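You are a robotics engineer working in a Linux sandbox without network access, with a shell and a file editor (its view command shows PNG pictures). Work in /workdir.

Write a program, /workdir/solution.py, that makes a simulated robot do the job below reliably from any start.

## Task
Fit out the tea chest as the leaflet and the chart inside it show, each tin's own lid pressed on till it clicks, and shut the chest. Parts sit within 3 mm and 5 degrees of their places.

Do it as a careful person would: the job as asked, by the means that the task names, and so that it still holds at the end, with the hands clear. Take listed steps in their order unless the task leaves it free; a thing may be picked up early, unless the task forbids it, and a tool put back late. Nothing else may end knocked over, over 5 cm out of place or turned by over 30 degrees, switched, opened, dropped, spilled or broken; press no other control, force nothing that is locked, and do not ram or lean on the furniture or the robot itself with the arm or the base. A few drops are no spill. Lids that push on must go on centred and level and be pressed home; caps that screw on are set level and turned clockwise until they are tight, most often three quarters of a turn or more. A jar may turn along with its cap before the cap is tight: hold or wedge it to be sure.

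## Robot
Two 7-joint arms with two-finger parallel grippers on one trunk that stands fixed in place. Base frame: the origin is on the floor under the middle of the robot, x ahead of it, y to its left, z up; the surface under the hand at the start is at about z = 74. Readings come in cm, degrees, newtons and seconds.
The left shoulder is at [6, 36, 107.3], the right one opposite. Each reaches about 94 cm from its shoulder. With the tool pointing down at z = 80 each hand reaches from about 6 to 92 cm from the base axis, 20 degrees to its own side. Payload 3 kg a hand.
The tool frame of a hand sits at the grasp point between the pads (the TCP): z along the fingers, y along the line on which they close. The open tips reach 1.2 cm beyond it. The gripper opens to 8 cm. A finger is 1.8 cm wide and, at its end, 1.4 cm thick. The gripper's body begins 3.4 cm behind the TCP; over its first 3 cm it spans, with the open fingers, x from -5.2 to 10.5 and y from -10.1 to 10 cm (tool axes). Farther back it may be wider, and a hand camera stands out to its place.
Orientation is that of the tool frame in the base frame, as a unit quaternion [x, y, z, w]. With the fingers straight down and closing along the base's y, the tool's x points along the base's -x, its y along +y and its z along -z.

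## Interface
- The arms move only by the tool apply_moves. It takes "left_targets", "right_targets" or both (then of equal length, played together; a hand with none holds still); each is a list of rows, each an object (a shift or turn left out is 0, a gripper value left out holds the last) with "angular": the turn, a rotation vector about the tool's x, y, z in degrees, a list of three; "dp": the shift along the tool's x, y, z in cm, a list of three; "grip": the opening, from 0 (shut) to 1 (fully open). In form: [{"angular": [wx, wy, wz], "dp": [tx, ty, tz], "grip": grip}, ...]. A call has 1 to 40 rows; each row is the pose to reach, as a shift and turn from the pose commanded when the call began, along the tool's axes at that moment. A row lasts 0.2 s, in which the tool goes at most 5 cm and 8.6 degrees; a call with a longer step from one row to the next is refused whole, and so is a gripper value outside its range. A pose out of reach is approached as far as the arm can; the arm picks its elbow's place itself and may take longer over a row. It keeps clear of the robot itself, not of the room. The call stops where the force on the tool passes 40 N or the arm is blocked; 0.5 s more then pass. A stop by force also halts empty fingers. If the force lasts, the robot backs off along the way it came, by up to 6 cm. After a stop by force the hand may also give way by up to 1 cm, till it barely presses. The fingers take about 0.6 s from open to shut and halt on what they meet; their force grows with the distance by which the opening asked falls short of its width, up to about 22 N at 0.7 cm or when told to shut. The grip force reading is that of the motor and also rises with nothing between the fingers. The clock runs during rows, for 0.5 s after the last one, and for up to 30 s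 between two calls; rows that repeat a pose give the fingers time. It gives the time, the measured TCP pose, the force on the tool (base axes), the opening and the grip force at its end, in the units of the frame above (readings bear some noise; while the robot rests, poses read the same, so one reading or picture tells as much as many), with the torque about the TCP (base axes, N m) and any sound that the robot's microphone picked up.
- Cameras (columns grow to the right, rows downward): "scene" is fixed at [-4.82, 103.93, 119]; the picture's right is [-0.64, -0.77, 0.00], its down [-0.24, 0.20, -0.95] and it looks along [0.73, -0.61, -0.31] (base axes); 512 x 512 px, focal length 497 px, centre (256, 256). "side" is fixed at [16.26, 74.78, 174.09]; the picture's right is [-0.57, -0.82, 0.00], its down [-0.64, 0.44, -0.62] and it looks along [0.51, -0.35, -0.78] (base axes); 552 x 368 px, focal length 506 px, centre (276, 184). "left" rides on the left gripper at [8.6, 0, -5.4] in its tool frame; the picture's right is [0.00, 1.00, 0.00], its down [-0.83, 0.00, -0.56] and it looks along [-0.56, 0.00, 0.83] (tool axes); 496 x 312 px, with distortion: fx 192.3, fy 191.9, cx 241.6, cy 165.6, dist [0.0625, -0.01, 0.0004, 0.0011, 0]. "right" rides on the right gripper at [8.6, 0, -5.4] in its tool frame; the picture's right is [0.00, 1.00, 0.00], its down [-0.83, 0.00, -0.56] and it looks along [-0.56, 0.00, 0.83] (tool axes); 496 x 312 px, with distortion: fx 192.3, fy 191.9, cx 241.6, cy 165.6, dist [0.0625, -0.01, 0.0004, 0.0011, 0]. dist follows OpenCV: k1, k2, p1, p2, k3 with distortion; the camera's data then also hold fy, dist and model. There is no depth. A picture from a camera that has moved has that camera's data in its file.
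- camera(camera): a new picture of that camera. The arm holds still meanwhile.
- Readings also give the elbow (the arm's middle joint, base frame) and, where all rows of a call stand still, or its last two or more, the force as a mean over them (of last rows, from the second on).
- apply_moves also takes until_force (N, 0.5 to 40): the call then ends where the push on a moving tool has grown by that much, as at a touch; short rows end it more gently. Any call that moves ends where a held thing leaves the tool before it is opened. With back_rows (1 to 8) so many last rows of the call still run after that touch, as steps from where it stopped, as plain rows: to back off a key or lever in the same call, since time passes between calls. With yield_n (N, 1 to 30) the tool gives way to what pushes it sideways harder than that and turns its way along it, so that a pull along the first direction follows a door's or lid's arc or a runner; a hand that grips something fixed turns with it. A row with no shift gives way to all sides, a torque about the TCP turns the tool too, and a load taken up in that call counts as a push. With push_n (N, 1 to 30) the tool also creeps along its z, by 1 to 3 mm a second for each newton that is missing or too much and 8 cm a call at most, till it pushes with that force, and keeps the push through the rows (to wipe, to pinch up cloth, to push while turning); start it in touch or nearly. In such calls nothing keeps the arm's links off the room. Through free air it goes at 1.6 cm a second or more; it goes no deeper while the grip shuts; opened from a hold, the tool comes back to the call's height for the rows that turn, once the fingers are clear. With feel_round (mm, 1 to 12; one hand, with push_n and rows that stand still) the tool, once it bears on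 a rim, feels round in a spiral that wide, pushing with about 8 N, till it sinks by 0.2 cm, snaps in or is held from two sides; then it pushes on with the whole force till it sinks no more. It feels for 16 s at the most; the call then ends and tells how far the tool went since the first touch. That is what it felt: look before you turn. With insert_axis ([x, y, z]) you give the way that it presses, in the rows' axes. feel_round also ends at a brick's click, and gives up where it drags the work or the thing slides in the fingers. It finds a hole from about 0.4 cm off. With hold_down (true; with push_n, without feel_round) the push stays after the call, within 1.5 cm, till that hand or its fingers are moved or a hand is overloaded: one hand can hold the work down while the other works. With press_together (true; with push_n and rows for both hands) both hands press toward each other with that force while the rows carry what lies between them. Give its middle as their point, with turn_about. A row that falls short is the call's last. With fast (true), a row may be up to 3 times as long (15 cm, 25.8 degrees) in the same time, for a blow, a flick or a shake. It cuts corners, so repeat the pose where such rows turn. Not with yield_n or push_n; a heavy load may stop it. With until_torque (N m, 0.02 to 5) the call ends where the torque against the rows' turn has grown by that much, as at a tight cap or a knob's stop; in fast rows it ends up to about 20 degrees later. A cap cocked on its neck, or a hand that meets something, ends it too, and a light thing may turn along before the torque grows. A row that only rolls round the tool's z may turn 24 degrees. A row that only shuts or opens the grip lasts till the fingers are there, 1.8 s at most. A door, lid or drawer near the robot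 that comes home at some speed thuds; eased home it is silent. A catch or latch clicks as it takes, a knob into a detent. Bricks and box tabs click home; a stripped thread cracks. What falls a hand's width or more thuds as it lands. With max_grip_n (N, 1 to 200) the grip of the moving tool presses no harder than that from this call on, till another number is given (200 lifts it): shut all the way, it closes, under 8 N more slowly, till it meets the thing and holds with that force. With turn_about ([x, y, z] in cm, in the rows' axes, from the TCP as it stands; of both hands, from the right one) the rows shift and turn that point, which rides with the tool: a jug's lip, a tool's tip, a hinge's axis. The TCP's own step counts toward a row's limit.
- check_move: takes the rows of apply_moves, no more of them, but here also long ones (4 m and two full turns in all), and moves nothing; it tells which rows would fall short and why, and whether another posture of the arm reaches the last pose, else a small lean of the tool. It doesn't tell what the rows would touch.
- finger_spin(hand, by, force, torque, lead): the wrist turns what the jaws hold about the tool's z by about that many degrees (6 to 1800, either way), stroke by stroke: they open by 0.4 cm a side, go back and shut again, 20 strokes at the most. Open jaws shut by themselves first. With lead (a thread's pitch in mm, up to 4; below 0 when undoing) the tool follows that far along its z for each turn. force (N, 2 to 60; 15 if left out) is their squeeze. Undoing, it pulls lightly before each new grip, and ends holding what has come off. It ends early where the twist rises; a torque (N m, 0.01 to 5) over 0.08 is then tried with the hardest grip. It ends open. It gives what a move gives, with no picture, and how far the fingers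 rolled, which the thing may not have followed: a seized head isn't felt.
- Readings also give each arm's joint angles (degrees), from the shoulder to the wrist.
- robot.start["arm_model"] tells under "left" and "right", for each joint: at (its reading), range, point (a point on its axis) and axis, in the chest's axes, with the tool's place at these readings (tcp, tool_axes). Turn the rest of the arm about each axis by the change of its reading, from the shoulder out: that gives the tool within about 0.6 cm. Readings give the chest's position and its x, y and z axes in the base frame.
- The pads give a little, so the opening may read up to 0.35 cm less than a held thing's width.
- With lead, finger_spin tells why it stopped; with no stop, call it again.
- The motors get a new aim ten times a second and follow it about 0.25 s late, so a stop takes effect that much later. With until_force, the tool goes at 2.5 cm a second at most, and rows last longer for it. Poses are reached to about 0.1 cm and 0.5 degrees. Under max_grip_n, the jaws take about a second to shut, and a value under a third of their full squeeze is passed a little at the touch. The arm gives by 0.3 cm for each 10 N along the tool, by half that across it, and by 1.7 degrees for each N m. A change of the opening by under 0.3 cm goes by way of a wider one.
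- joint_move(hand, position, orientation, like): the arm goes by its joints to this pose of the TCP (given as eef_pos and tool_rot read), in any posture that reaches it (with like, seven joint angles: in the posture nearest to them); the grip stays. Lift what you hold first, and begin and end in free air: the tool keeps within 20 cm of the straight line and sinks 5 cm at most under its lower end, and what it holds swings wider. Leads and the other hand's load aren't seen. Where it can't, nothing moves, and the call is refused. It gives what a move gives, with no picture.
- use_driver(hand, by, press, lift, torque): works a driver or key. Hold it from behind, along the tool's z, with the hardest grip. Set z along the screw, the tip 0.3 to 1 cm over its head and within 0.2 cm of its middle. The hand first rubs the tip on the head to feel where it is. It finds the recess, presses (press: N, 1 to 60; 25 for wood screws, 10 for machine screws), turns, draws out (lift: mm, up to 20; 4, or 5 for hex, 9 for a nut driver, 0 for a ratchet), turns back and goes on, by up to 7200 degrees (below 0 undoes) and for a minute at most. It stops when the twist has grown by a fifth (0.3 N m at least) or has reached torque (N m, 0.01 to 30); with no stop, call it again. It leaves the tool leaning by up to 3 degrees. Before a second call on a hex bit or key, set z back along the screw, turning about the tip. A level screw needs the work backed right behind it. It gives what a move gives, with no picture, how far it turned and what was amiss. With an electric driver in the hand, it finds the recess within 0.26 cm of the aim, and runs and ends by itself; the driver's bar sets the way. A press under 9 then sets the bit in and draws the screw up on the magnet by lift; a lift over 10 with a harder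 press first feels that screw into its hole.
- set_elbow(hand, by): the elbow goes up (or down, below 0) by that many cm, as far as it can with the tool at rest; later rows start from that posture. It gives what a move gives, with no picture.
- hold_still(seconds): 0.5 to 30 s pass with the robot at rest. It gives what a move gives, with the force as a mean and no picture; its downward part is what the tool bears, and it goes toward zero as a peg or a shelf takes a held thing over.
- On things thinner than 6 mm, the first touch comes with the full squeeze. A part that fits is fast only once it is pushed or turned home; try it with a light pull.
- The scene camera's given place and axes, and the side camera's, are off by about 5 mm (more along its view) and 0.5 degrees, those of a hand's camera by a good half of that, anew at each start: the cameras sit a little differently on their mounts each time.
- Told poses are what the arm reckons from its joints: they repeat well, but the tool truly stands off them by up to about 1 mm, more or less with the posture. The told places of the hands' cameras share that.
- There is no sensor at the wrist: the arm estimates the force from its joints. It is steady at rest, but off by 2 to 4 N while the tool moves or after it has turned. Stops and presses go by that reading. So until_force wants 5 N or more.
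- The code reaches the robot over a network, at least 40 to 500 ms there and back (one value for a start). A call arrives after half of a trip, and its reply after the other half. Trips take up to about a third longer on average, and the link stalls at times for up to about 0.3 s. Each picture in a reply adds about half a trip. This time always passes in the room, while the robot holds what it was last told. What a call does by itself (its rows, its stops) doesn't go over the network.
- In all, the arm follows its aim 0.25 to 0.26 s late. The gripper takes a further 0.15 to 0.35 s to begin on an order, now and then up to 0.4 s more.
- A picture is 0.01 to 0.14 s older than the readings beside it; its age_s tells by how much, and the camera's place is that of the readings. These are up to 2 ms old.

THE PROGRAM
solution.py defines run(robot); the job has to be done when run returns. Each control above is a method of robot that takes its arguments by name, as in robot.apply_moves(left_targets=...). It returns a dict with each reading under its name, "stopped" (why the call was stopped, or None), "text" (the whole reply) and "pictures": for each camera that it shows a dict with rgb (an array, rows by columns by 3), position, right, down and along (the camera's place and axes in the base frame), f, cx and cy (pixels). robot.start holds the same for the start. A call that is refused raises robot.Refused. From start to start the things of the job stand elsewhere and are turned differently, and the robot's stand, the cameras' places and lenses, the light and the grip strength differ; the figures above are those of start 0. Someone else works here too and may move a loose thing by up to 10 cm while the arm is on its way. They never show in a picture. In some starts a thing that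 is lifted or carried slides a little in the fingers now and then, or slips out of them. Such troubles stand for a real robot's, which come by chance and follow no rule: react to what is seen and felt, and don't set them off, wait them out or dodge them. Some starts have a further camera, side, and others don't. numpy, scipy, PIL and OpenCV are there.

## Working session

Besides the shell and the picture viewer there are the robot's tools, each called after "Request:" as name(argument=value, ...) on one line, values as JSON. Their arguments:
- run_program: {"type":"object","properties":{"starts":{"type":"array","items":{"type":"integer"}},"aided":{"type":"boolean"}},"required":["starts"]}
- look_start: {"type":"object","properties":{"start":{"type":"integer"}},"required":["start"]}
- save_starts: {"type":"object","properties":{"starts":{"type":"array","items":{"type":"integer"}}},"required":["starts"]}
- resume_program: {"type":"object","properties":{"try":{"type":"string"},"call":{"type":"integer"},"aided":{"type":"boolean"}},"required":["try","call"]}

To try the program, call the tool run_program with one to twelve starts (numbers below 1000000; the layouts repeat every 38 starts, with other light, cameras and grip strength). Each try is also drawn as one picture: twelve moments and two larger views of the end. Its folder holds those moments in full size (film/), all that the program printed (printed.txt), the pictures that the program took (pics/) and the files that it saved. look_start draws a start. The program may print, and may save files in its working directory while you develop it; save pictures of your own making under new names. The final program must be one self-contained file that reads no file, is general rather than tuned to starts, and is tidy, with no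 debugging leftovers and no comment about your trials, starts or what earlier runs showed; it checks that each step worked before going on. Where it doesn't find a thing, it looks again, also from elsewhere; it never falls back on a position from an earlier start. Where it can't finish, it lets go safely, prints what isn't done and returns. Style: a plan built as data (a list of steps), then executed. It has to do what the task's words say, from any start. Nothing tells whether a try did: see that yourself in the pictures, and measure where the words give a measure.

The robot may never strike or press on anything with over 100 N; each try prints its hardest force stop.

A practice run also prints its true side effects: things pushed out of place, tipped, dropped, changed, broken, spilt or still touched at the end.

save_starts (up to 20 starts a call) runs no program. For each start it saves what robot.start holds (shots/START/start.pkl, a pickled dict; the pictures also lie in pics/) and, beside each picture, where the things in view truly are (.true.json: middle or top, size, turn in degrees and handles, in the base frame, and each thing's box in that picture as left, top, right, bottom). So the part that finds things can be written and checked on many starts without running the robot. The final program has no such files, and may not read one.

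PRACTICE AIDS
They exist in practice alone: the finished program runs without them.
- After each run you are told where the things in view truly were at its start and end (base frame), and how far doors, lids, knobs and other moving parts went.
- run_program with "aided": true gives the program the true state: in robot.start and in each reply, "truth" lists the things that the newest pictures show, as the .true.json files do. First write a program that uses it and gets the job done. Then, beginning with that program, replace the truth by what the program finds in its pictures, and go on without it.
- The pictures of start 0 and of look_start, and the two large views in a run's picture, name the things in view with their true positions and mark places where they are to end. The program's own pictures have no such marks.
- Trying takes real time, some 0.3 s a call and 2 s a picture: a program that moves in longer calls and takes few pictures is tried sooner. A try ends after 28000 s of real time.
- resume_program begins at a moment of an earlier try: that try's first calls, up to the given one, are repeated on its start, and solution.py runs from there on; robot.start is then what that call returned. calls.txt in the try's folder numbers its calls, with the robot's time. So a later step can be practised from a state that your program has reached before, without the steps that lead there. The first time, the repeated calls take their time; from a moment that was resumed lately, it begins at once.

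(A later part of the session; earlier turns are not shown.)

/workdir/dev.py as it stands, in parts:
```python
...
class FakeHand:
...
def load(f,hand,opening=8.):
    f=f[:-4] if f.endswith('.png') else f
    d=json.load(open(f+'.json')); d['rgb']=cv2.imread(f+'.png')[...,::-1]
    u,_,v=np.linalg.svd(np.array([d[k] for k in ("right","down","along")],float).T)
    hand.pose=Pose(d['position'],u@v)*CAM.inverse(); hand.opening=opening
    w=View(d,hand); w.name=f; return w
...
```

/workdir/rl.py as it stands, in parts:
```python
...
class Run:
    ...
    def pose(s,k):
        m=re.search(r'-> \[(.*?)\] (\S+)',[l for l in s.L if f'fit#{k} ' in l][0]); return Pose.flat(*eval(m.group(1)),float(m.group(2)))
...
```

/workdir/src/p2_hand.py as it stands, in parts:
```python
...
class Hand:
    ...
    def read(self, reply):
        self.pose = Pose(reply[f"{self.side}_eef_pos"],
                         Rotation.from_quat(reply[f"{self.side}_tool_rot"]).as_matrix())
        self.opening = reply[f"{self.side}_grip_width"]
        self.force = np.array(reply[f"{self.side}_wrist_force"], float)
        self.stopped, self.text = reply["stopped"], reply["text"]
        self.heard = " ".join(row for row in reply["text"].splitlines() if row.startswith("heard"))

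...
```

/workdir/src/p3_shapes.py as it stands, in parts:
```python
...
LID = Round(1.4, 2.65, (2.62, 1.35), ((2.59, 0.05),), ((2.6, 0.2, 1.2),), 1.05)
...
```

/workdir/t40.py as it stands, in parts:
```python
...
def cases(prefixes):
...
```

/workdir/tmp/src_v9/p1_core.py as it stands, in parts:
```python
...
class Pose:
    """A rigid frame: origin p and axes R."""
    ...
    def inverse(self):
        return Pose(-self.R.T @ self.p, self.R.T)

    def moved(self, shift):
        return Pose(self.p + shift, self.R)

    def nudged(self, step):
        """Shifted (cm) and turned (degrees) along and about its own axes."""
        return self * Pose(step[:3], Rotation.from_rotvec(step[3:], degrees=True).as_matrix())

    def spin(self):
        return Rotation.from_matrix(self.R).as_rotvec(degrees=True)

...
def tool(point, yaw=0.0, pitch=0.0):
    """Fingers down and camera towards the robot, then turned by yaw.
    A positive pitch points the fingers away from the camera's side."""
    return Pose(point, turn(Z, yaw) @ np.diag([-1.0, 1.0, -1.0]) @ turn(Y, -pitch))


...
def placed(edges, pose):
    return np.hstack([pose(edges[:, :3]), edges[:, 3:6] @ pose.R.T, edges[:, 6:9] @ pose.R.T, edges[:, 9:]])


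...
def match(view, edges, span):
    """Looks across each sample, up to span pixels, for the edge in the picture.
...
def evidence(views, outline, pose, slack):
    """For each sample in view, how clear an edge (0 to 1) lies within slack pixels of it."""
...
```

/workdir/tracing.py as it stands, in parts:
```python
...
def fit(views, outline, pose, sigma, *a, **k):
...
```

```bash
cd /workdir; cat > t42.py <<'EOF'
from dev import *
import pickle
C=pickle.load(open('tmp/cases.pkl','rb'))
S=[c for c in C if c['who'].startswith('stand<spot<take') and c['run'].startswith('runs/035') and 'lid' in c['step']]
for a,b in zip(S[::2],S[1::2]):
    v=load(b['f'],FakeHand(b['mt']),b['op'])
    fs=[fit([v],LID.outline,Pose(b['p']).moved(d),(0.6,0.6,0.4,0,0,0),(5,3,2,1.5)) for d in (0*X,X*.3,-X*.3,Z*.2,-Z*.2)]
    f=max(fs,key=lambda f:f.count)
    print(b['run'],b['step'],a['p'],a['s'],b['p'],b['s'],'| free',f.pose.p.round(2),round(f.support,2))
EOF
python t42.py; grep -n "lid" runs/035_start14/log.txt | grep "hunt\|{" | cut -c1-900; ls runs/035_start14; sed -n 745,775p runs/035_start14/log.txt | cut -c1-200
```

```text
runs/035_start14 press the green lid on [71.39 -3.83 74.86] 0.97 [71.37 -3.82 74.88] 0.95 | free [71.38 -3.82 74.86] 0.97
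runs/035_start14 press the red lid on [ 61.49 -11.6   74.87] 1.0 [ 61.48 -11.6   74.88] 1.0 | free [ 61.45 -11.59  74.9 ] 1.0
runs/035_start14 press the yellow lid on [64.24  6.58 74.9 ] 0.98 [64.25  6.58 74.88] 0.98 | free [64.24  6.58 74.89] 1.0
runs/035_start14 press the blue lid on [ 69.93 -12.93  74.87] 0.97 [ 69.93 -12.93  74.88] 0.97 | free [ 69.94 -12.93  74.87] 0.98
runs/035_start14 press the white lid on [62.89 -2.49 74.87] 1.0 [62.89 -2.49 74.88] 1.0 | free [62.9  -2.49 74.87] 1.0
runs/035_start14 press the purple lid on [73.07  5.16 74.7 ] 0.52 [72.99  5.16 74.88] 0.46 | free [72.73  5.27 74.88] 0.95
runs/035_start14 press the purple lid on [72.75  5.26 74.88] 0.95 [72.75  5.26 74.88] 0.95 | free [72.75  5.26 74.87] 0.95
runs/035_start16 press the green lid on [70.97 -4.58 74.83] 0.89 [71.01 -4.59 74.79] 0.9 | free [70.96 -4.58 74.84] 0.89
runs/035_start16 press the red lid on [ 63.65 -14.61  74.64] 0.45 [ 63.61 -14.58  74.79] 0.3 | free [ 63.37 -14.49  74.74] 0.97
runs/035_start16 press the red lid on [ 63.34 -14.48  74.76] 0.98 [ 63.32 -14.48  74.79] 0.97 | free [ 63.36 -14.48  74.76] 0.98
runs/035_start16 press the yellow lid on [61.34  3.47 74.77] 0.95 [61.32  3.48 74.79] 0.95 | free [61.35  3.48 74.76] 0.92
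runs/035_start16 press the yellow lid on [61.15  3.64 74.79] 0.97 [61.16  3.64 74.79] 0.97 | free [61.14  3.64 74.8 ] 0.97
runs/035_start16 press the blue lid on [ 72.02 -13.6   74.78] 0.98 [ 72.01 -13.6   74.79] 0.95 | free [ 72.02 -13.61  74.77] 0.98
runs/035_start16 press the white lid on [62.48 -5.53 74.81] 1.0 [62.5  -5.54 74.79] 1.0 | free [62.48 -5.53 74.81] 0.98
runs/035_start16 press the purple lid on [69.86  4.49 74.78] 0.85 [69.85  4.49 74.79] 0.84 | free [69.85  4.5  74.79] 0.83
54:{'long divider': [87.8, -6.3, 74.9], 'first short divider': [77.8, -4.8, 74.9], 'second short divider': [83.9, 1.8, 74.9], 'third short divider': [81.7, -13.0, 74.9], 'green tin': [73.4, 51.0, 74.9], 'red tin': [63.7, 68.0, 74.9], 'yellow tin': [82.1, 60.0, 74.9], 'blue tin': [64.3, 50.7, 74.9], 'white tin': [72.7, 68.3, 74.9], 'purple tin': [64.1, 59.4, 74.9], 'honey jar': [72.9, 59.7, 74.9], 'infuser': [81.7, 68.6, 74.9], 'green lid': [71.2, -3.9, 74.9], 'red lid': [61.3, -11.6, 74.9], 'yellow lid': [64.0, 6.5, 74.9], 'blue lid': [69.8, -12.9, 74.9], 'white lid': [62.7, -2.5, 74.9], 'purple lid': [72.5, 5.2, 74.9]}
61: 34 r slide_tray<draw_tray<carry_out n7 {'until_force': 7} p[77.4, -7.5, 76.5] c[3.08, -37.39, 2.5] h81 F[0.5, -0.3, 0.0] w3.26 : [36.2, -25.81, 114.5]  
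207:129 r slide_tray<return_tray<carry_out n7 {'until_force': 7} p[63.8, -7.5, 76.5] c[-10.37, -37.77, 2.55] h81 F[0.9, -0.5, 1.5] w3.33 : [29.69, -22.3, 125.02]  
557:303 l press_on<fit_lid<carry_out n13 {'until_force': 7} p[78.5, 39.4, 81.7] c[3.04, 9.48, 7.7] h34 F[-0.2, -0.6, -1.0] w5.17  stopped in row 13 (left hand): F ['heard: snap']
563:306 l set_down<reseat<fit_lid n7 {'until_force': 7} p[78.6, 39.3, 81.9] c[3.08, 9.44, 7.91] h35 F[0.2, 0.0, -0.1] w5.17   
564:307 l set_down<reseat<fit_lid n5 {'until_force': 5} p[78.6, 39.3, 81.7] c[3.12, 9.44, 7.71] h35 F[0.6, 1.0, -0.5] w5.17  stopped in row 5 (left hand): F 
593:322 l press_on<fit_lid<carry_out n12 {'until_force': 7} p[78.4, 32.9, 81.7] c[3.14, 3.0, 7.73] h-42 F[0.7, -1.6, 0.2] w5.17  stopped in row 12 (left hand): F ['heard: snap']
599:325 l set_down<reseat<fit_lid n7 {'until_force': 7} p[78.5, 33.0, 82.0] c[3.15, 3.1, 8.06] h-42 F[0.4, 0.5, 0.7] w5.17   
602:328 l set_down<reseat<fit_lid n5 {'until_force': 5} p[78.5, 33.1, 81.7] c[3.18, 3.15, 7.73] h-43 F[-0.3, 0.5, 0.4] w5.17  stopped in row 5 (left hand): F 
633:344 l press_on<fit_lid<carry_out n13 {'until_force': 7} p[78.4, 26.9, 81.7] c[3.11, -2.99, 7.72] h38 F[-0.8, 0.6, 2.0] w5.17  stopped in row 12 (left hand): F ['heard: snap']
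639:347 l set_down<reseat<fit_lid n7 {'until_force': 7} p[78.3, 26.9, 81.9] c[3.08, -2.95, 7.96] h40 F[0.2, 0.0, 0.9] w5.17   
640:348 l set_down<reseat<fit_lid n5 {'until_force': 5} p[78.4, 27.0, 81.7] c[3.14, -2.9, 7.72] h40 F[0.5, 0.4, -0.3] w5.17  stopped in row 5 (left hand): F 
671:362 l press_on<fit_lid<carry_out n12 {'until_force': 7} p[72.4, 39.4, 81.8] c[-3.07, 9.28, 7.79] h-42 F[1.6, -1.9, 1.1] w5.17  stopped in row 11 (left hand): F ['heard: snap']
677:365 l set_down<reseat<fit_lid n7 {'until_force': 7} p[72.4, 39.4, 82.0] c[-3.04, 9.29, 8.01] h-40 F[0.5, 0.3, -0.2] w5.17   
680:368 l set_down<reseat<fit_lid n5 {'until_force': 5} p[72.4, 39.4, 81.8] c[-3.05, 9.29, 7.82] h-40 F[-1.2, -1.2, 0.8] w5.17  stopped in row 3 (left hand): F 
713:383 l press_on<fit_lid<carry_out n13 {'until_force': 7} p[72.2, 33.3, 81.8] c[-3.1, 3.22, 7.8] h44 F[-0.1, 0.5, 0.4] w5.17  stopped in row 12 (left hand): F ['heard: snap']
719:386 l set_down<reseat<fit_lid n7 {'until_force': 7} p[72.3, 33.3, 82.1] c[-3.06, 3.25, 8.08] h44 F[1.1, 0.5, -0.2] w5.17   
720:387 l set_down<reseat<fit_lid n5 {'until_force': 5} p[72.2, 33.3, 81.8] c[-3.08, 3.29, 7.82] h44 F[-0.1, 0.8, -0.1] w5.17  stopped in row 5 (left hand): F 
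780:420 l press_on<fit_lid<carry_out n12 {'until_force': 7} p[72.1, 26.9, 81.8] c[-3.08, -3.13, 7.85] h-47 F[-1.1, 1.1, 0.9] w5.17  stopped in row 11 (left hand): F ['heard: snap']
786:423 l set_down<reseat<fit_lid n7 {'until_force': 7} p[72.1, 27.0, 82.0] c[-3.07, -3.03, 8.06] h-45 F[0.3, -1.2, 0.2] w5.17   
787:424 l set_down<reseat<fit_lid n5 {'until_force': 5} p[72.1, 27.0, 81.8] c[-3.03, -3.1, 7.85] h-45 F[0.3, -1.2, 2.3] w5.17  stopped in row 4 (left hand): F 
calls.txt
film
film.png
fits.pkl
log.txt
pics
printed.txt
solution.py
states.pkl
398 l look look_from<sweep<survey
399 l travel<look_from<sweep n5  p[61.8, 22.1, 103.1] c[-13.17, -8.22, 29.12] h-0 F[-0.9, 0.2, 0.1] w7.96   
400 l look look_from<sweep<survey
401 l travel<look_from<sweep n5  p[62.0, 4.0, 102.9] c[-12.59, -26.33, 28.88] h0 F[-1.0, 1.2, 0.3] w7.96   
402 l look look_from<sweep<survey
      fit#219 survey<recover<carry_out [396, 398, 400, 402] d[0.02, 0.06, 0.0] r[0.0, 0.0, -0.2] -> [75.25, 30.02, 73.98] -1.7 s0.96 n882 
403 l travel<look_from<sweep n4  p[55.9, -2.0, 94.1] c[-18.39, -32.54, 20.14] h-0 F[0.0, 0.6, 1.2] w7.96   
404 l look look_from<sweep<survey
405 l travel<look_from<sweep n7  p[56.1, 25.8, 94.0] c[-18.98, -4.78, 20.0] h-0 F[-0.2, 1.1, 0.3] w7.96   
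406 l look look_from<sweep<survey
407 l travel<look_from<sweep n7  p[55.9, 50.1, 94.0] c[-19.93, 19.49, 20.04] h0 F[-1.5, 0.2, 1.6] w7.96   
408 l look look_from<sweep<survey
409 l travel<look_from<sweep n4  p[56.0, 64.0, 94.0] c[-20.23, 33.38, 20.01] h-0 F[-0.4, 1.5, 1.5] w7.96   
410 l look look_from<sweep<survey
      fit#220 find_tray<survey<recover [396, 398, 400, 402, 404, 406, 408, 410] d[0.15, -0.18, 0.0] r[0.0, 0.0, 0.3] -> [74.38, -4.18, 73.98] -8.7 s0.69 n425 
      fit#221 find_tray<survey<recover [396, 398, 400, 402, 404, 406, 408, 410] d[-0.19, -0.23, 0.0] r[0.0, 0.0, 0.3] -> [70.03, -3.51, 73.98] -8.7 s0.45 n276 
      fit#222 find_tray<survey<recover [396, 398, 400, 402, 404, 406, 408, 410] d[0.14, -0.2, 0.0] r[0.0, 0.0, 0.3] -> [76.69, -4.54, 73.98] -8.7 s0.45 n278 
      fit#223 find_tray<survey<recover [396, 398, 400, 402, 404, 406, 408, 410] d[0.05, -0.13, 0.0] r[0.0, 0.0, 0.3] -> [78.29, -4.79, 73.98] -8.7 s0.43 n269 
=== step 21 after call 410: press the purple lid on
   grip -45.00000000000001 12.000000000000028 1.3612680940732567 0.48816943013050595
411 l travel<look_from<spot n17  p[73.0, 5.4, 79.8] c[-1.51, -24.71, 5.84] h-10 F[-0.6, 0.6, 0.7] w6.87   
412 l look look_from<spot<take_round
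      fit#224 stand<spot<take_round [412] d[-0.07, 0.02, 0.0] r[0.0, 0.0, 0.0] -> [72.75, 5.26, 74.88] 35.0 s0.95 n58 
      fit#225 stand<spot<take_round [412] d[0.0, 0.0, 0.0] r[0.0, 0.0, 0.0] -> [72.75, 5.26, 74.88] 35.0 s0.95 n58 
413 l take_round<press_on<fit_lid n1  p[72.8, 5.4, 78.9] c[-1.71, -24.69, 4.93] h-10 F[0.0, 1.6, 0.9] w6.87   
414 l pick<take_round<press_on n5 {'until_force': 7} p[72.8, 5.3, 76.6] c[-1.75, -24.8, 2.61] h-10 F[0.3, -1.1, 1.6] w6.87   
415 l grip<seize<pick n1  p[72.7, 5.2, 76.6] c[-1.78, -24.88, 2.6] h-10 F[-0.2, 0.3, 0.6] w5.17   
416 l pick<take_round<press_on n3  p[72.6, 5.3, 78.5] c[-1.9, -24.82, 4.56] h-10 F[0.0, -0.4, -0.5] w5.17   
417 l travel<look_from<press_on n12  p[69.6, 27.0, 88.0] c[-5.56, -3.21, 13.98] h-47 F[-1.6, 0.5, 1.5] w5.17   
418 l look look_from<press_on<fit_lid
      fit#226 check_chest<press_on<fit_lid [418] d[-0.0, -0.05, 0.01] r[0.0, 0.0, 0.1] -> [75.25, 29.97, 73.99] -1.6 s0.83 n130 
```

```bash
cd /workdir; cat > t43.py <<'EOF'
from dev import *
import pickle
C=pickle.load(open('tmp/cases.pkl','rb'))
S=[c for c in C if 'check_load<press_on' in c['who'] or 'check_load<fit_lid' in c['who']]
for c in S:
    h=FakeHand(c['mt']); v=load(c['f'],h,c['op'])
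    held=tool(Z*1.65,c['grip'][0],c['grip'][1]).inverse()
    def outline(eye): return placed(LID.outline(held.inverse()(eye)),held)
    sig=(0.3,0.12,0.3,0.7,3,0.7); out=[]
    for slid in (0,0.5):
      for swung in (0,-4,4,-9,9):
        f=fit([v],outline,h.pose.nudged((0,0,slid,0,swung,0)),sig,(8,5,3,2))
        ch=h.pose.inverse()*f.pose; e=evidence([v],outline,f.pose,1.5)
        out.append((f.count,e.sum(),ch.spin()[1],ch.p[0],ch.p[2],f.seen))
    a=max(out,key=lambda o:o[0]); b=max(out,key=lambda o:o[1]); n=out[0]
    fmt=lambda o:f"n{o[0]}/{o[5]} e{o[1]:4.1f} sw{o[2]:5.1f} x{o[3]:5.2f} z{o[4]:5.2f}"
    print(c['run'][5:],c['step'][10:16],int(round(c['grip'][1])),'| nom',fmt(n),'| cnt',fmt(a),'| ev',fmt(b), '***' if abs(a[2])>2.5 or abs(b[2])>2.5 else '')
EOF
time python t43.py
```

```text
018_start28 green  12 | nom n32/38 e26.8 sw -0.8 x-0.08 z-0.03 | cnt n32/38 e26.8 sw -0.8 x-0.08 z-0.03 | ev n30/38 e27.2 sw -0.3 x-0.04 z-0.07 
018_start28 red li 16 | nom n34/39 e31.6 sw -1.2 x-0.17 z-0.04 | cnt n35/39 e31.7 sw -1.6 x-0.22 z-0.01 | ev n35/39 e31.7 sw -1.6 x-0.22 z-0.01 
018_start28 yellow 16 | nom n31/38 e29.1 sw -1.3 x-0.00 z 0.01 | cnt n31/38 e29.1 sw -1.3 x-0.00 z 0.01 | ev n30/39 e29.3 sw -1.6 x-0.05 z 0.04 
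018_start28 blue l 12 | nom n30/40 e28.1 sw -0.3 x-0.10 z-0.05 | cnt n30/40 e28.1 sw -0.3 x-0.10 z-0.05 | ev n30/40 e29.2 sw -0.8 x-0.14 z-0.00 
018_start28 white  12 | nom n38/38 e34.0 sw -0.9 x-0.04 z-0.02 | cnt n39/39 e34.8 sw -1.1 x-0.05 z-0.01 | ev n39/40 e35.7 sw -1.2 x-0.07 z-0.00 
018_start28 purple 12 | nom n30/39 e29.0 sw -0.4 x-0.04 z-0.03 | cnt n30/39 e29.0 sw -0.4 x-0.04 z-0.03 | ev n30/39 e29.0 sw -0.4 x-0.04 z-0.03 
018_start8 green  12 | nom n33/38 e29.3 sw -0.7 x-0.13 z 0.04 | cnt n33/38 e29.3 sw -0.7 x-0.13 z 0.04 | ev n33/38 e29.3 sw -0.7 x-0.13 z 0.04 
018_start8 red li 12 | nom n32/39 e28.6 sw -0.9 x-0.07 z 0.03 | cnt n32/39 e28.6 sw -0.9 x-0.07 z 0.03 | ev n32/39 e28.6 sw -0.9 x-0.07 z 0.03 
018_start8 yellow 16 | nom n34/38 e30.6 sw -1.1 x-0.00 z 0.02 | cnt n34/38 e30.6 sw -1.1 x-0.00 z 0.02 | ev n34/38 e30.6 sw -1.2 x-0.02 z 0.04 
018_start8 blue l 12 | nom n30/38 e28.1 sw -0.7 x-0.08 z-0.09 | cnt n30/38 e28.1 sw -0.7 x-0.08 z-0.09 | ev n30/38 e28.1 sw -0.7 x-0.08 z-0.09 
018_start8 white  12 | nom n33/39 e30.1 sw -0.9 x-0.07 z 0.00 | cnt n33/39 e30.1 sw -0.9 x-0.07 z 0.00 | ev n32/39 e30.8 sw -1.5 x-0.13 z 0.07 
018_start8 purple 12 | nom n29/40 e28.2 sw -0.2 x-0.08 z-0.08 | cnt n29/40 e28.2 sw -0.2 x-0.08 z-0.08 | ev n29/40 e28.2 sw -0.2 x-0.08 z-0.08 
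021_start13 green  12 | nom n26/38 e27.7 sw -0.8 x 0.02 z-0.05 | cnt n28/38 e27.7 sw -1.1 x-0.01 z-0.02 | ev n26/38 e27.7 sw -0.8 x 0.02 z-0.05 
021_start23 green  12 | nom n32/38 e28.9 sw -0.7 x-0.03 z 0.00 | cnt n32/38 e28.9 sw -0.7 x-0.03 z 0.00 | ev n32/38 e28.9 sw -0.7 x-0.03 z 0.00 
021_start23 red li 16 | nom n29/38 e27.1 sw -0.3 x-0.00 z-0.08 | cnt n32/38 e28.1 sw -1.0 x-0.07 z-0.02 | ev n32/38 e28.1 sw -1.0 x-0.07 z-0.02 
021_start23 yellow 16 | nom n28/37 e28.6 sw -1.2 x 0.05 z 0.01 | cnt n28/37 e28.6 sw -1.2 x 0.05 z 0.01 | ev n28/37 e28.6 sw -1.2 x 0.05 z 0.01 
021_start23 blue l 12 | nom n31/38 e28.3 sw -0.8 x-0.12 z-0.08 | cnt n31/38 e28.3 sw -0.8 x-0.12 z-0.08 | ev n31/38 e28.3 sw -0.8 x-0.12 z-0.08 
021_start23 white  12 | nom n32/38 e30.4 sw -1.0 x-0.06 z-0.06 | cnt n32/38 e30.4 sw -1.0 x-0.06 z-0.06 | ev n31/39 e31.2 sw -1.3 x-0.09 z-0.03 
021_start23 purple 12 | nom n31/39 e27.8 sw -0.7 x-0.01 z 0.02 | cnt n31/39 e27.8 sw -0.7 x-0.01 z 0.02 | ev n29/40 e28.5 sw -1.3 x-0.05 z 0.07 
021_start37 green  12 | nom n28/38 e28.2 sw -0.1 x-0.04 z 0.01 | cnt n28/38 e28.2 sw -0.1 x-0.04 z 0.01 | ev n28/38 e28.2 sw -0.1 x-0.04 z 0.01 
021_start37 red li 16 | nom n29/38 e30.4 sw -0.7 x-0.07 z-0.14 | cnt n33/38 e30.5 sw -1.5 x-0.14 z-0.07 | ev n33/38 e30.5 sw -1.5 x-0.14 z-0.07 
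021_start37 yellow 16 | nom n34/37 e30.2 sw -1.4 x-0.05 z-0.14 | cnt n34/37 e30.2 sw -1.4 x-0.05 z-0.14 | ev n34/37 e30.3 sw -1.1 x-0.03 z-0.16 
021_start37 blue l 12 | nom n29/38 e28.1 sw -0.7 x 0.00 z-0.05 | cnt n30/39 e29.2 sw -1.2 x-0.04 z-0.01 | ev n30/39 e29.2 sw -1.2 x-0.04 z-0.01 
021_start37 white  12 | nom n33/38 e31.0 sw -1.2 x-0.00 z-0.09 | cnt n33/38 e31.0 sw -1.2 x-0.00 z-0.09 | ev n33/38 e31.0 sw -1.3 x-0.02 z-0.08 
021_start37 purple 12 | nom n34/39 e29.9 sw -1.1 x-0.05 z-0.04 | cnt n34/39 e29.9 sw -1.1 x-0.05 z-0.04 | ev n34/39 e29.9 sw -1.1 x-0.05 z-0.04 
032_start11 green  12 | nom n30/38 e26.3 sw -0.8 x 0.09 z-0.03 | cnt n30/38 e26.3 sw -0.8 x 0.09 z-0.03 | ev n30/38 e26.3 sw -0.8 x 0.09 z-0.03 
032_start11 red li 16 | nom n21/37 e20.9 sw  1.8 x 0.14 z-0.09 | cnt n29/38 e27.9 sw -1.2 x 0.04 z 0.09 | ev n29/38 e27.9 sw -1.2 x 0.04 z 0.09 
032_start11 yellow 16 | nom n31/39 e28.6 sw -1.1 x 0.02 z-0.10 | cnt n31/39 e28.6 sw -1.1 x 0.02 z-0.10 | ev n30/39 e28.7 sw -1.4 x-0.02 z-0.07 
032_start11 blue l 12 | nom n30/39 e28.2 sw -0.8 x 0.14 z-0.08 | cnt n30/39 e28.2 sw -0.8 x 0.14 z-0.08 | ev n26/39 e28.4 sw -2.5 x-0.07 z 0.11 ***
032_start11 white  8 | nom n34/39 e29.8 sw -0.3 x 0.07 z-0.13 | cnt n34/39 e29.8 sw -0.3 x 0.07 z-0.13 | ev n34/39 e29.8 sw -0.3 x 0.07 z-0.13 
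032_start11 purple 12 | nom n29/39 e28.7 sw -1.0 x 0.01 z-0.10 | cnt n30/39 e28.5 sw -0.5 x 0.04 z-0.13 | ev n29/39 e28.8 sw -1.5 x-0.04 z-0.05 
032_start12 green  16 | nom n32/38 e27.9 sw -1.3 x-0.02 z-0.04 | cnt n32/38 e27.9 sw -1.3 x-0.02 z-0.04 | ev n32/38 e27.9 sw -1.3 x-0.02 z-0.04 
032_start12 red li 16 | nom n33/38 e29.1 sw -0.5 x-0.09 z-0.10 | cnt n34/38 e29.2 sw -0.7 x-0.10 z-0.09 | ev n34/38 e29.2 sw -0.7 x-0.10 z-0.09 
032_start12 yellow 16 | nom n30/38 e31.3 sw -0.9 x-0.04 z-0.09 | cnt n31/38 e30.3 sw -1.1 x-0.06 z-0.07 | ev n30/38 e31.3 sw -0.9 x-0.04 z-0.09 
032_start12 blue l 12 | nom n29/38 e27.0 sw -0.7 x 0.03 z-0.06 | cnt n30/39 e28.2 sw -1.4 x-0.03 z 0.00 | ev n30/39 e28.2 sw -1.4 x-0.03 z 0.00 
032_start12 white  8 | nom n27/38 e27.7 sw -0.3 x 0.04 z-0.19 | cnt n29/38 e29.2 sw -1.3 x-0.03 z-0.11 | ev n29/38 e29.2 sw -1.3 x-0.03 z-0.11 
032_start12 purple 12 | nom n32/38 e30.8 sw -0.9 x-0.11 z-0.09 | cnt n33/38 e30.8 sw -1.1 x-0.12 z-0.07 | ev n33/38 e30.8 sw -1.1 x-0.12 z-0.07 
032_start14 green  12 | nom n32/38 e29.5 sw -1.2 x-0.03 z-0.07 | cnt n32/38 e29.5 sw -1.2 x-0.03 z-0.07 | ev n32/39 e29.8 sw -1.4 x-0.05 z-0.05 
032_start14 green  12 | nom n31/38 e29.3 sw -0.7 x 0.03 z-0.12 | cnt n31/38 e29.3 sw -0.7 x 0.03 z-0.12 | ev n27/39 e31.1 sw -2.4 x-0.13 z 0.02 
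032_start14 red li 16 | nom n31/37 e29.3 sw -1.2 x 0.06 z-0.02 | cnt n32/38 e29.3 sw -1.4 x 0.03 z 0.00 | ev n32/38 e29.3 sw -1.4 x 0.03 z 0.00 
032_start14 yellow 16 | nom n26/38 e25.6 sw -1.3 x-0.01 z-0.07 | cnt n29/38 e27.1 sw -1.6 x-0.05 z-0.03 | ev n24/38 e28.4 sw  1.7 x 0.22 z-0.34 
032_start14 blue l 12 | nom n31/38 e29.8 sw -0.9 x 0.03 z-0.09 | cnt n31/38 e29.8 sw -0.9 x 0.03 z-0.09 | ev n31/38 e30.1 sw -1.6 x-0.02 z-0.03 
032_start14 white  12 | nom n35/38 e30.7 sw -0.4 x 0.12 z-0.07 | cnt n35/38 e30.7 sw -0.4 x 0.12 z-0.07 | ev n34/38 e31.0 sw -0.6 x 0.09 z-0.05 
032_start14 purple 12 | nom n32/38 e29.5 sw -0.6 x 0.09 z-0.09 | cnt n32/38 e29.5 sw -0.6 x 0.09 z-0.09 | ev n28/39 e30.0 sw -1.9 x-0.04 z 0.03 
032_start17 green  12 | nom n29/38 e27.9 sw -0.7 x-0.01 z-0.08 | cnt n29/38 e27.9 sw -0.7 x-0.01 z-0.08 | ev n29/38 e27.9 sw -0.9 x-0.04 z-0.05 
032_start17 red li 16 | nom n30/37 e28.5 sw -1.0 x-0.01 z-0.00 | cnt n30/37 e28.5 sw -1.0 x-0.01 z-0.00 | ev n30/37 e28.5 sw -1.0 x-0.01 z-0.00 
032_start17 yellow 12 | nom n29/38 e28.6 sw -1.0 x-0.02 z-0.04 | cnt n29/38 e28.6 sw -1.0 x-0.02 z-0.04 | ev n29/38 e28.6 sw -1.0 x-0.02 z-0.04 
032_start17 blue l 12 | nom n31/39 e29.8 sw -0.4 x-0.06 z-0.08 | cnt n31/39 e29.8 sw -0.4 x-0.06 z-0.08 | ev n29/40 e30.2 sw -0.9 x-0.09 z-0.03 
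032_start17 white  12 | nom n34/39 e31.4 sw -0.7 x 0.04 z-0.02 | cnt n34/39 e31.4 sw -0.7 x 0.04 z-0.02 | ev n34/39 e31.4 sw -0.9 x 0.03 z-0.01 
032_start17 purple 12 | nom n31/39 e28.7 sw -0.8 x 0.03 z-0.07 | cnt n31/39 e28.7 sw -0.8 x 0.03 z-0.07 | ev n31/39 e28.7 sw -0.8 x 0.03 z-0.07 
032_start18 green  12 | nom n28/38 e26.7 sw -0.8 x 0.06 z-0.09 | cnt n28/38 e26.7 sw -0.8 x 0.06 z-0.09 | ev n28/38 e26.7 sw -0.8 x 0.06 z-0.09 
032_start18 red li 16 | nom n30/37 e28.0 sw -1.2 x 0.00 z-0.12 | cnt n30/37 e28.0 sw -1.2 x 0.00 z-0.12 | ev n30/37 e28.0 sw -1.2 x 0.00 z-0.12 
032_start18 yellow 16 | nom n32/39 e29.2 sw -1.5 x 0.04 z-0.10 | cnt n32/39 e29.2 sw -1.5 x 0.04 z-0.10 | ev n32/39 e29.2 sw -1.5 x 0.04 z-0.10 
032_start18 blue l 12 | nom n28/37 e24.2 sw -0.9 x 0.12 z-0.05 | cnt n28/37 e24.2 sw -0.9 x 0.12 z-0.05 | ev n28/37 e24.8 sw -0.5 x 0.15 z-0.09 
032_start18 white  12 | nom n31/37 e28.4 sw -0.8 x 0.10 z-0.08 | cnt n31/37 e28.4 sw -0.8 x 0.10 z-0.08 | ev n29/37 e29.8 sw -1.6 x-0.03 z 0.02 
032_start18 purple 12 | nom n33/39 e28.6 sw -0.7 x 0.03 z 0.00 | cnt n33/39 e28.6 sw -0.7 x 0.03 z 0.00 | ev n33/39 e28.6 sw -0.7 x 0.03 z 0.00 
035_start14 green  12 | nom n31/39 e30.1 sw -1.4 x-0.03 z-0.07 | cnt n31/39 e30.1 sw -1.4 x-0.03 z-0.07 | ev n30/39 e30.9 sw -1.6 x-0.06 z-0.05 
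035_start14 red li 12 | nom n31/38 e27.4 sw -0.9 x 0.05 z-0.07 | cnt n31/38 e27.4 sw -0.9 x 0.05 z-0.07 | ev n31/38 e27.4 sw -0.9 x 0.05 z-0.07 
035_start14 yellow 12 | nom n28/38 e26.1 sw -0.9 x 0.02 z-0.09 | cnt n28/38 e26.1 sw -0.9 x 0.02 z-0.09 | ev n28/38 e26.1 sw -0.9 x 0.02 z-0.09 
035_start14 blue l 8 | nom n30/38 e26.7 sw -0.8 x 0.03 z-0.02 | cnt n30/38 e26.7 sw -0.8 x 0.03 z-0.02 | ev n30/38 e26.7 sw -0.8 x 0.03 z-0.02 
035_start14 white  12 | nom n33/37 e29.3 sw -0.4 x 0.10 z-0.05 | cnt n33/37 e29.3 sw -0.4 x 0.10 z-0.05 | ev n33/37 e29.4 sw -0.7 x 0.08 z-0.03 
035_start14 purple 12 | nom n21/38 e22.3 sw  1.6 x 0.10 z-0.12 | cnt n28/40 e29.3 sw -1.8 x 0.04 z 0.08 | ev n28/40 e29.3 sw -1.8 x 0.04 z 0.08 
035_start16 green  12 | nom n27/38 e27.4 sw -0.3 x-0.07 z-0.03 | cnt n27/38 e27.4 sw -0.3 x-0.07 z-0.03 | ev n27/38 e27.6 sw -1.0 x-0.11 z 0.01 
035_start16 red li 12 | nom n30/37 e26.9 sw -0.6 x-0.11 z-0.00 | cnt n30/37 e26.9 sw -0.6 x-0.11 z-0.00 | ev n30/38 e27.4 sw -0.8 x-0.14 z 0.02 
035_start16 yellow 16 | nom n28/36 e25.1 sw -0.7 x 0.19 z-0.29 | cnt n28/36 e25.1 sw -0.7 x 0.19 z-0.29 | ev n23/36 e26.7 sw -0.6 x 0.12 z-0.25 
035_start16 yellow 16 | nom n12/38 e15.4 sw -0.2 x 0.08 z 0.01 | cnt n20/38 e20.6 sw -0.1 x-0.05 z 0.34 | ev n20/38 e20.6 sw -0.1 x-0.05 z 0.34 
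035_start16 yellow 16 | nom n28/37 e27.9 sw -1.2 x-0.09 z 0.05 | cnt n28/37 e27.9 sw -1.2 x-0.09 z 0.05 | ev n28/37 e27.9 sw -1.4 x-0.11 z 0.06 
035_start16 blue l 12 | nom n31/39 e26.8 sw -0.8 x-0.08 z-0.01 | cnt n31/39 e26.8 sw -0.8 x-0.08 z-0.01 | ev n31/39 e26.8 sw -0.8 x-0.08 z-0.01 
035_start16 white  12 | nom n35/39 e32.6 sw -1.2 x-0.06 z-0.03 | cnt n36/39 e32.6 sw -1.0 x-0.04 z-0.04 | ev n36/39 e32.6 sw -1.0 x-0.04 z-0.04 
035_start16 purple 12 | nom n32/39 e27.3 sw -0.9 x 0.05 z 0.01 | cnt n32/39 e27.3 sw -0.9 x 0.05 z 0.01 | ev n32/39 e27.3 sw -0.9 x 0.05 z 0.01 
real	0m9.161s
user	0m9.176s
sys	0m0.094s
```

```bash
cd /workdir; python - <<'EOF'
import glob,re,collections,numpy as np
D=collections.defaultdict(list)
for f in sorted(glob.glob('runs/03[2345]*/log.txt')+glob.glob('runs/021*/log.txt')):
    L=open(f).read().splitlines()
    for i,l in enumerate(L):
        if l.startswith('   in hand'):
            m=re.match(r'\s+in hand (\[.*?\]) (\[.*?\]) (\S+) (\d+)',l)
            if not m: continue
            who=L[i-1].split()[1].replace('best<','').split('<')[1] if 'fit#' in L[i-1] else '?'
            D[who].append((float(m[3]),int(m[4]),eval(m[1]),eval(m[2]),f[5:16]))
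for k,v in D.items():
    print(k,len(v))
    for x in sorted(v)[:5]: print('   ',x)
    print('  big:')
    for x in v:
        if np.linalg.norm(x[2])>0.35 or np.linalg.norm(x[3])>2.5: print('   ',x)
EOF
```

```text
watch_divider 97
    (0.45, 54, [0.06, -0.04, -0.0], [0.1, -0.0, 0.2], '032_start12')
    (0.52, 68, [-0.03, -0.0, -0.03], [-0.1, 0.4, -0.2], '032_start16')
    (0.55, 67, [-0.05, 0.01, 0.03], [0.0, -0.7, 0.2], '032_start12')
    (0.57, 75, [0.11, -0.03, -0.1], [-0.1, -3.7, 0.2], '032_start16')
    (0.59, 70, [0.02, -0.01, -0.03], [-0.1, 1.6, 0.1], '032_start12')
  big:
    (0.75, 106, [0.12, 0.0, -0.02], [-0.0, 4.2, -0.1], '032_start16')
    (0.57, 75, [0.11, -0.03, -0.1], [-0.1, -3.7, 0.2], '032_start16')
insert 86
    (0.54, 43, [0.01, -0.08, -0.02], [1.1, 0.0, -0.2], '032_start16')
    (0.61, 49, [-0.11, -0.06, -0.0], [0.5, 2.2, -0.1], '032_start16')
    (0.61, 49, [-0.03, -0.05, -0.08], [0.8, 1.0, -0.1], '032_start16')
    (0.64, 52, [-0.09, -0.1, 0.09], [-0.1, -0.2, 0.0], '035_start16')
    (0.64, 52, [-0.05, -0.07, -0.09], [0.8, -0.3, -0.2], '032_start12')
  big:
    (0.79, 63, [-0.18, 0.05, 0.04], [0.1, 3.3, -0.0], '021_start13')
    (0.8, 65, [-0.2, 0.02, -0.03], [0.4, 2.9, -0.1], '021_start23')
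    (0.78, 63, [-0.14, -0.03, 0.0], [0.1, 2.6, -0.0], '032_start14')
    (0.72, 57, [-0.17, -0.06, -0.03], [0.2, 3.6, -0.1], '032_start14')
    (0.8, 64, [-0.21, -0.09, 0.01], [-0.1, 2.8, 0.0], '035_start14')
    (0.7, 58, [-0.1, -0.21, -0.02], [-0.1, 2.5, 0.0], '035_start16')
press_on 57
    (0.53, 19, [0.15, -0.09, -0.01], [-0.3, 8.7, 0.1], '035_start16')
    (0.57, 23, [-0.01, -0.01, -0.13], [0.2, -2.0, -0.0], '032_start12')
    (0.59, 22, [-0.07, -0.08, 0.12], [-0.0, -11.1, 0.0], '035_start16')
    (0.62, 23, [0.2, 0.0, -0.15], [0.1, -4.3, -0.0], '021_start23')
    (0.67, 26, [-0.1, -0.01, -0.05], [-0.2, -1.5, 0.0], '032_start14')
  big:
    (0.62, 23, [0.2, 0.0, -0.15], [0.1, -4.3, -0.0], '021_start23')
    (0.53, 19, [0.15, -0.09, -0.01], [-0.3, 8.7, 0.1], '035_start16')
    (0.59, 22, [-0.07, -0.08, 0.12], [-0.0, -11.1, 0.0], '035_start16')
reseat 12
    (0.6, 31, [0.01, -0.03, -0.1], [-0.2, -0.9, 0.1], '035_start16')
    (0.65, 43, [-0.12, 0.02, -0.05], [-0.3, 1.8, 0.1], '035_start16')
    (0.67, 33, [0.07, -0.02, -0.22], [-0.1, -1.0, 0.0], '035_start14')
    (0.68, 36, [0.02, -0.09, -0.15], [-0.5, -0.5, 0.1], '035_start16')
    (0.75, 43, [0.0, -0.06, -0.08], [-0.1, -0.8, 0.0], '035_start16')
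  big:
```

```bash
cd /workdir; cat > t44.py <<'EOF'
from dev import *
import pickle,time
C=pickle.load(open('tmp/cases.pkl','rb'))
S=[c for c in C if ('check_load<press_on' in c['who'] or 'check_load<fit_lid' in c['who']) and c['s']>0.6 or c['k']==190 and 'start16' in c['run'] and '035' in c['run']]
rng=np.random.default_rng(1); sig=(0.3,0.12,0.3,0.7,3,0.7)
res={k:[] for k in 'ABC'}
for c in S[::-1][:45]:
    h=FakeHand(c['mt']); v=load(c['f'],h,c['op'])
    held0=tool(Z*1.65,c['grip'][0],c['grip'][1]).inverse()
    def mk(held): return lambda eye: placed(LID.outline(held.inverse()(eye)),held)
    def best(o,gs,spans=(8,5,3,2)): return max((fit([v],o,g,sig,spans) for g in gs),key=lambda f:f.count)
    ref=best(mk(held0),[h.pose.nudged((0,0,z,0,s,0)) for z in (-.3,0,.3) for s in (0,-2)],(8,5,3,2,1.5)).pose*held0
    for _ in range(2):
        held=Pose().nudged((rng.uniform(-.3,.3),rng.uniform(-.1,.1),rng.uniform(-.5,.45),0,rng.uniform(-3,3),0))*held0; o=mk(held)
        def fin(f):
            f=best(o,[f.pose*Pose(0.12*w) for w in (0*X,X,-X,Y,-Y,Z,-Z)]); return best(o,[f.pose],(2,1.5))
        A=fin(best(o,[h.pose.nudged((0,0,z,0,s,0)) for z in (0,.5) for s in (0,-4,4,-9,9)]))
        B=fin(best(o,[h.pose.nudged((0,0,z,0,s,0)) for z in (0,-.4,.5) for s in (0,-4,4,-9,9)]))
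        Cc=fin(best(o,[h.pose.nudged((0,0,z,0,s,0)) for z in (0,-.25,.25,-.5,.5) for s in (0,-5,5,-12,12)]))
        for k,f in zip('ABC',(A,B,Cc)):
            d=ref.inverse()*f.pose*held; res[k].append((np.linalg.norm(d.p),d.tilt,f.support))
for k,r in res.items():
    r=np.array(r); bad=(r[:,0]>0.2)|(r[:,1]>2.5); print(k,len(r),'bad',bad.sum(),r[bad].round(2).tolist(),'min good support',np.sort(r[~bad,2])[:4].round(2))
EOF
time python t44.py
```

```text
A 90 bad 13 [[0.44, 10.61, 0.59], [0.25, 0.57, 0.75], [0.25, 1.51, 0.78], [0.46, 3.01, 0.92], [0.86, 9.76, 0.51], [0.95, 8.79, 0.45], [0.59, 5.3, 0.74], [0.52, 5.71, 0.54], [0.56, 6.01, 0.59], [0.41, 6.71, 0.46], [0.6, 12.69, 0.41], [0.32, 4.68, 0.63], [0.6, 7.0, 0.54]] min good support [0.71 0.71 0.74 0.74]
B 90 bad 6 [[0.44, 10.61, 0.59], [0.61, 3.38, 0.78], [0.34, 0.58, 0.75], [0.46, 3.01, 0.92], [0.59, 5.3, 0.74], [0.56, 6.01, 0.59]] min good support [0.71 0.71 0.72 0.74]
C 90 bad 4 [[0.58, 3.25, 0.59], [0.61, 3.36, 0.78], [0.26, 1.49, 0.78], [0.46, 3.01, 0.92]] min good support [0.68 0.69 0.72 0.74]
real	1m13.519s
user	1m13.611s
sys	0m0.060s
```

```bash
cd /workdir; cat > t45.py <<'EOF'
import glob,re,sys
for f in sorted(g for p in sys.argv[1:] for g in glob.glob(f'runs/{p}*/log.txt')):
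    L=open(f).read().splitlines(); cur=[]; 
    for l in L:
        if l.startswith('==='): cur=[]
        if l.startswith('   label'): cur.append('L'+(l.split()[1][:6]))
        if l.startswith('   grip'): cur.append('G'+str(round(float(l.split()[1]))))
        if l.startswith('   held label'): cur.append('H'+l.split()[2][:5])
        if l.startswith('   off') and 'jar' in l: print(f[5:16],cur)
EOF
python t45.py 021 032 035; cat ed.py
```

```text
021_start13 ['L0.4707', 'L0.0392', 'G-45', 'H0.419']
021_start23 ['H2.551']
021_start37 ['L6.0977', 'L5.5958', 'G-45', 'H1.756']
032_start11 ['L-0.315', 'L-0.287', 'G-45', 'H0.5']
032_start12 ['L1.2315', 'L-0.642', 'G-45', 'H2.0']
032_start14 ['L2.0146', 'L2.1481', 'G-45', 'H0.5']
032_start17 ['L0.3493', 'L0.0605', 'G-45', 'H0.0']
032_start18 ['L1.7425', 'L1.9413', 'G-45', 'H-0.5']
035_start14 ['L2.1825', 'L3.0481', 'G-45', 'H2.066']
035_start16 ['L0.1360', 'L1.0701', 'G-40', 'H1.727']
def sub(p,a,b,end=None):
    p=p if '/' in p or p.endswith('.py') else __import__('glob').glob(f'/workdir/src/{p}_*.py')[0]
    s=open(p).read()
    if end is None:
        assert s.count(a)==1,(p,a,s.count(a)); s=s.replace(a,b)
    else:
        i=s.index(a); j=s.index(end,i) if end else len(s); s=s[:i]+b+s[j:]
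    open(p,'w').write(s)
```

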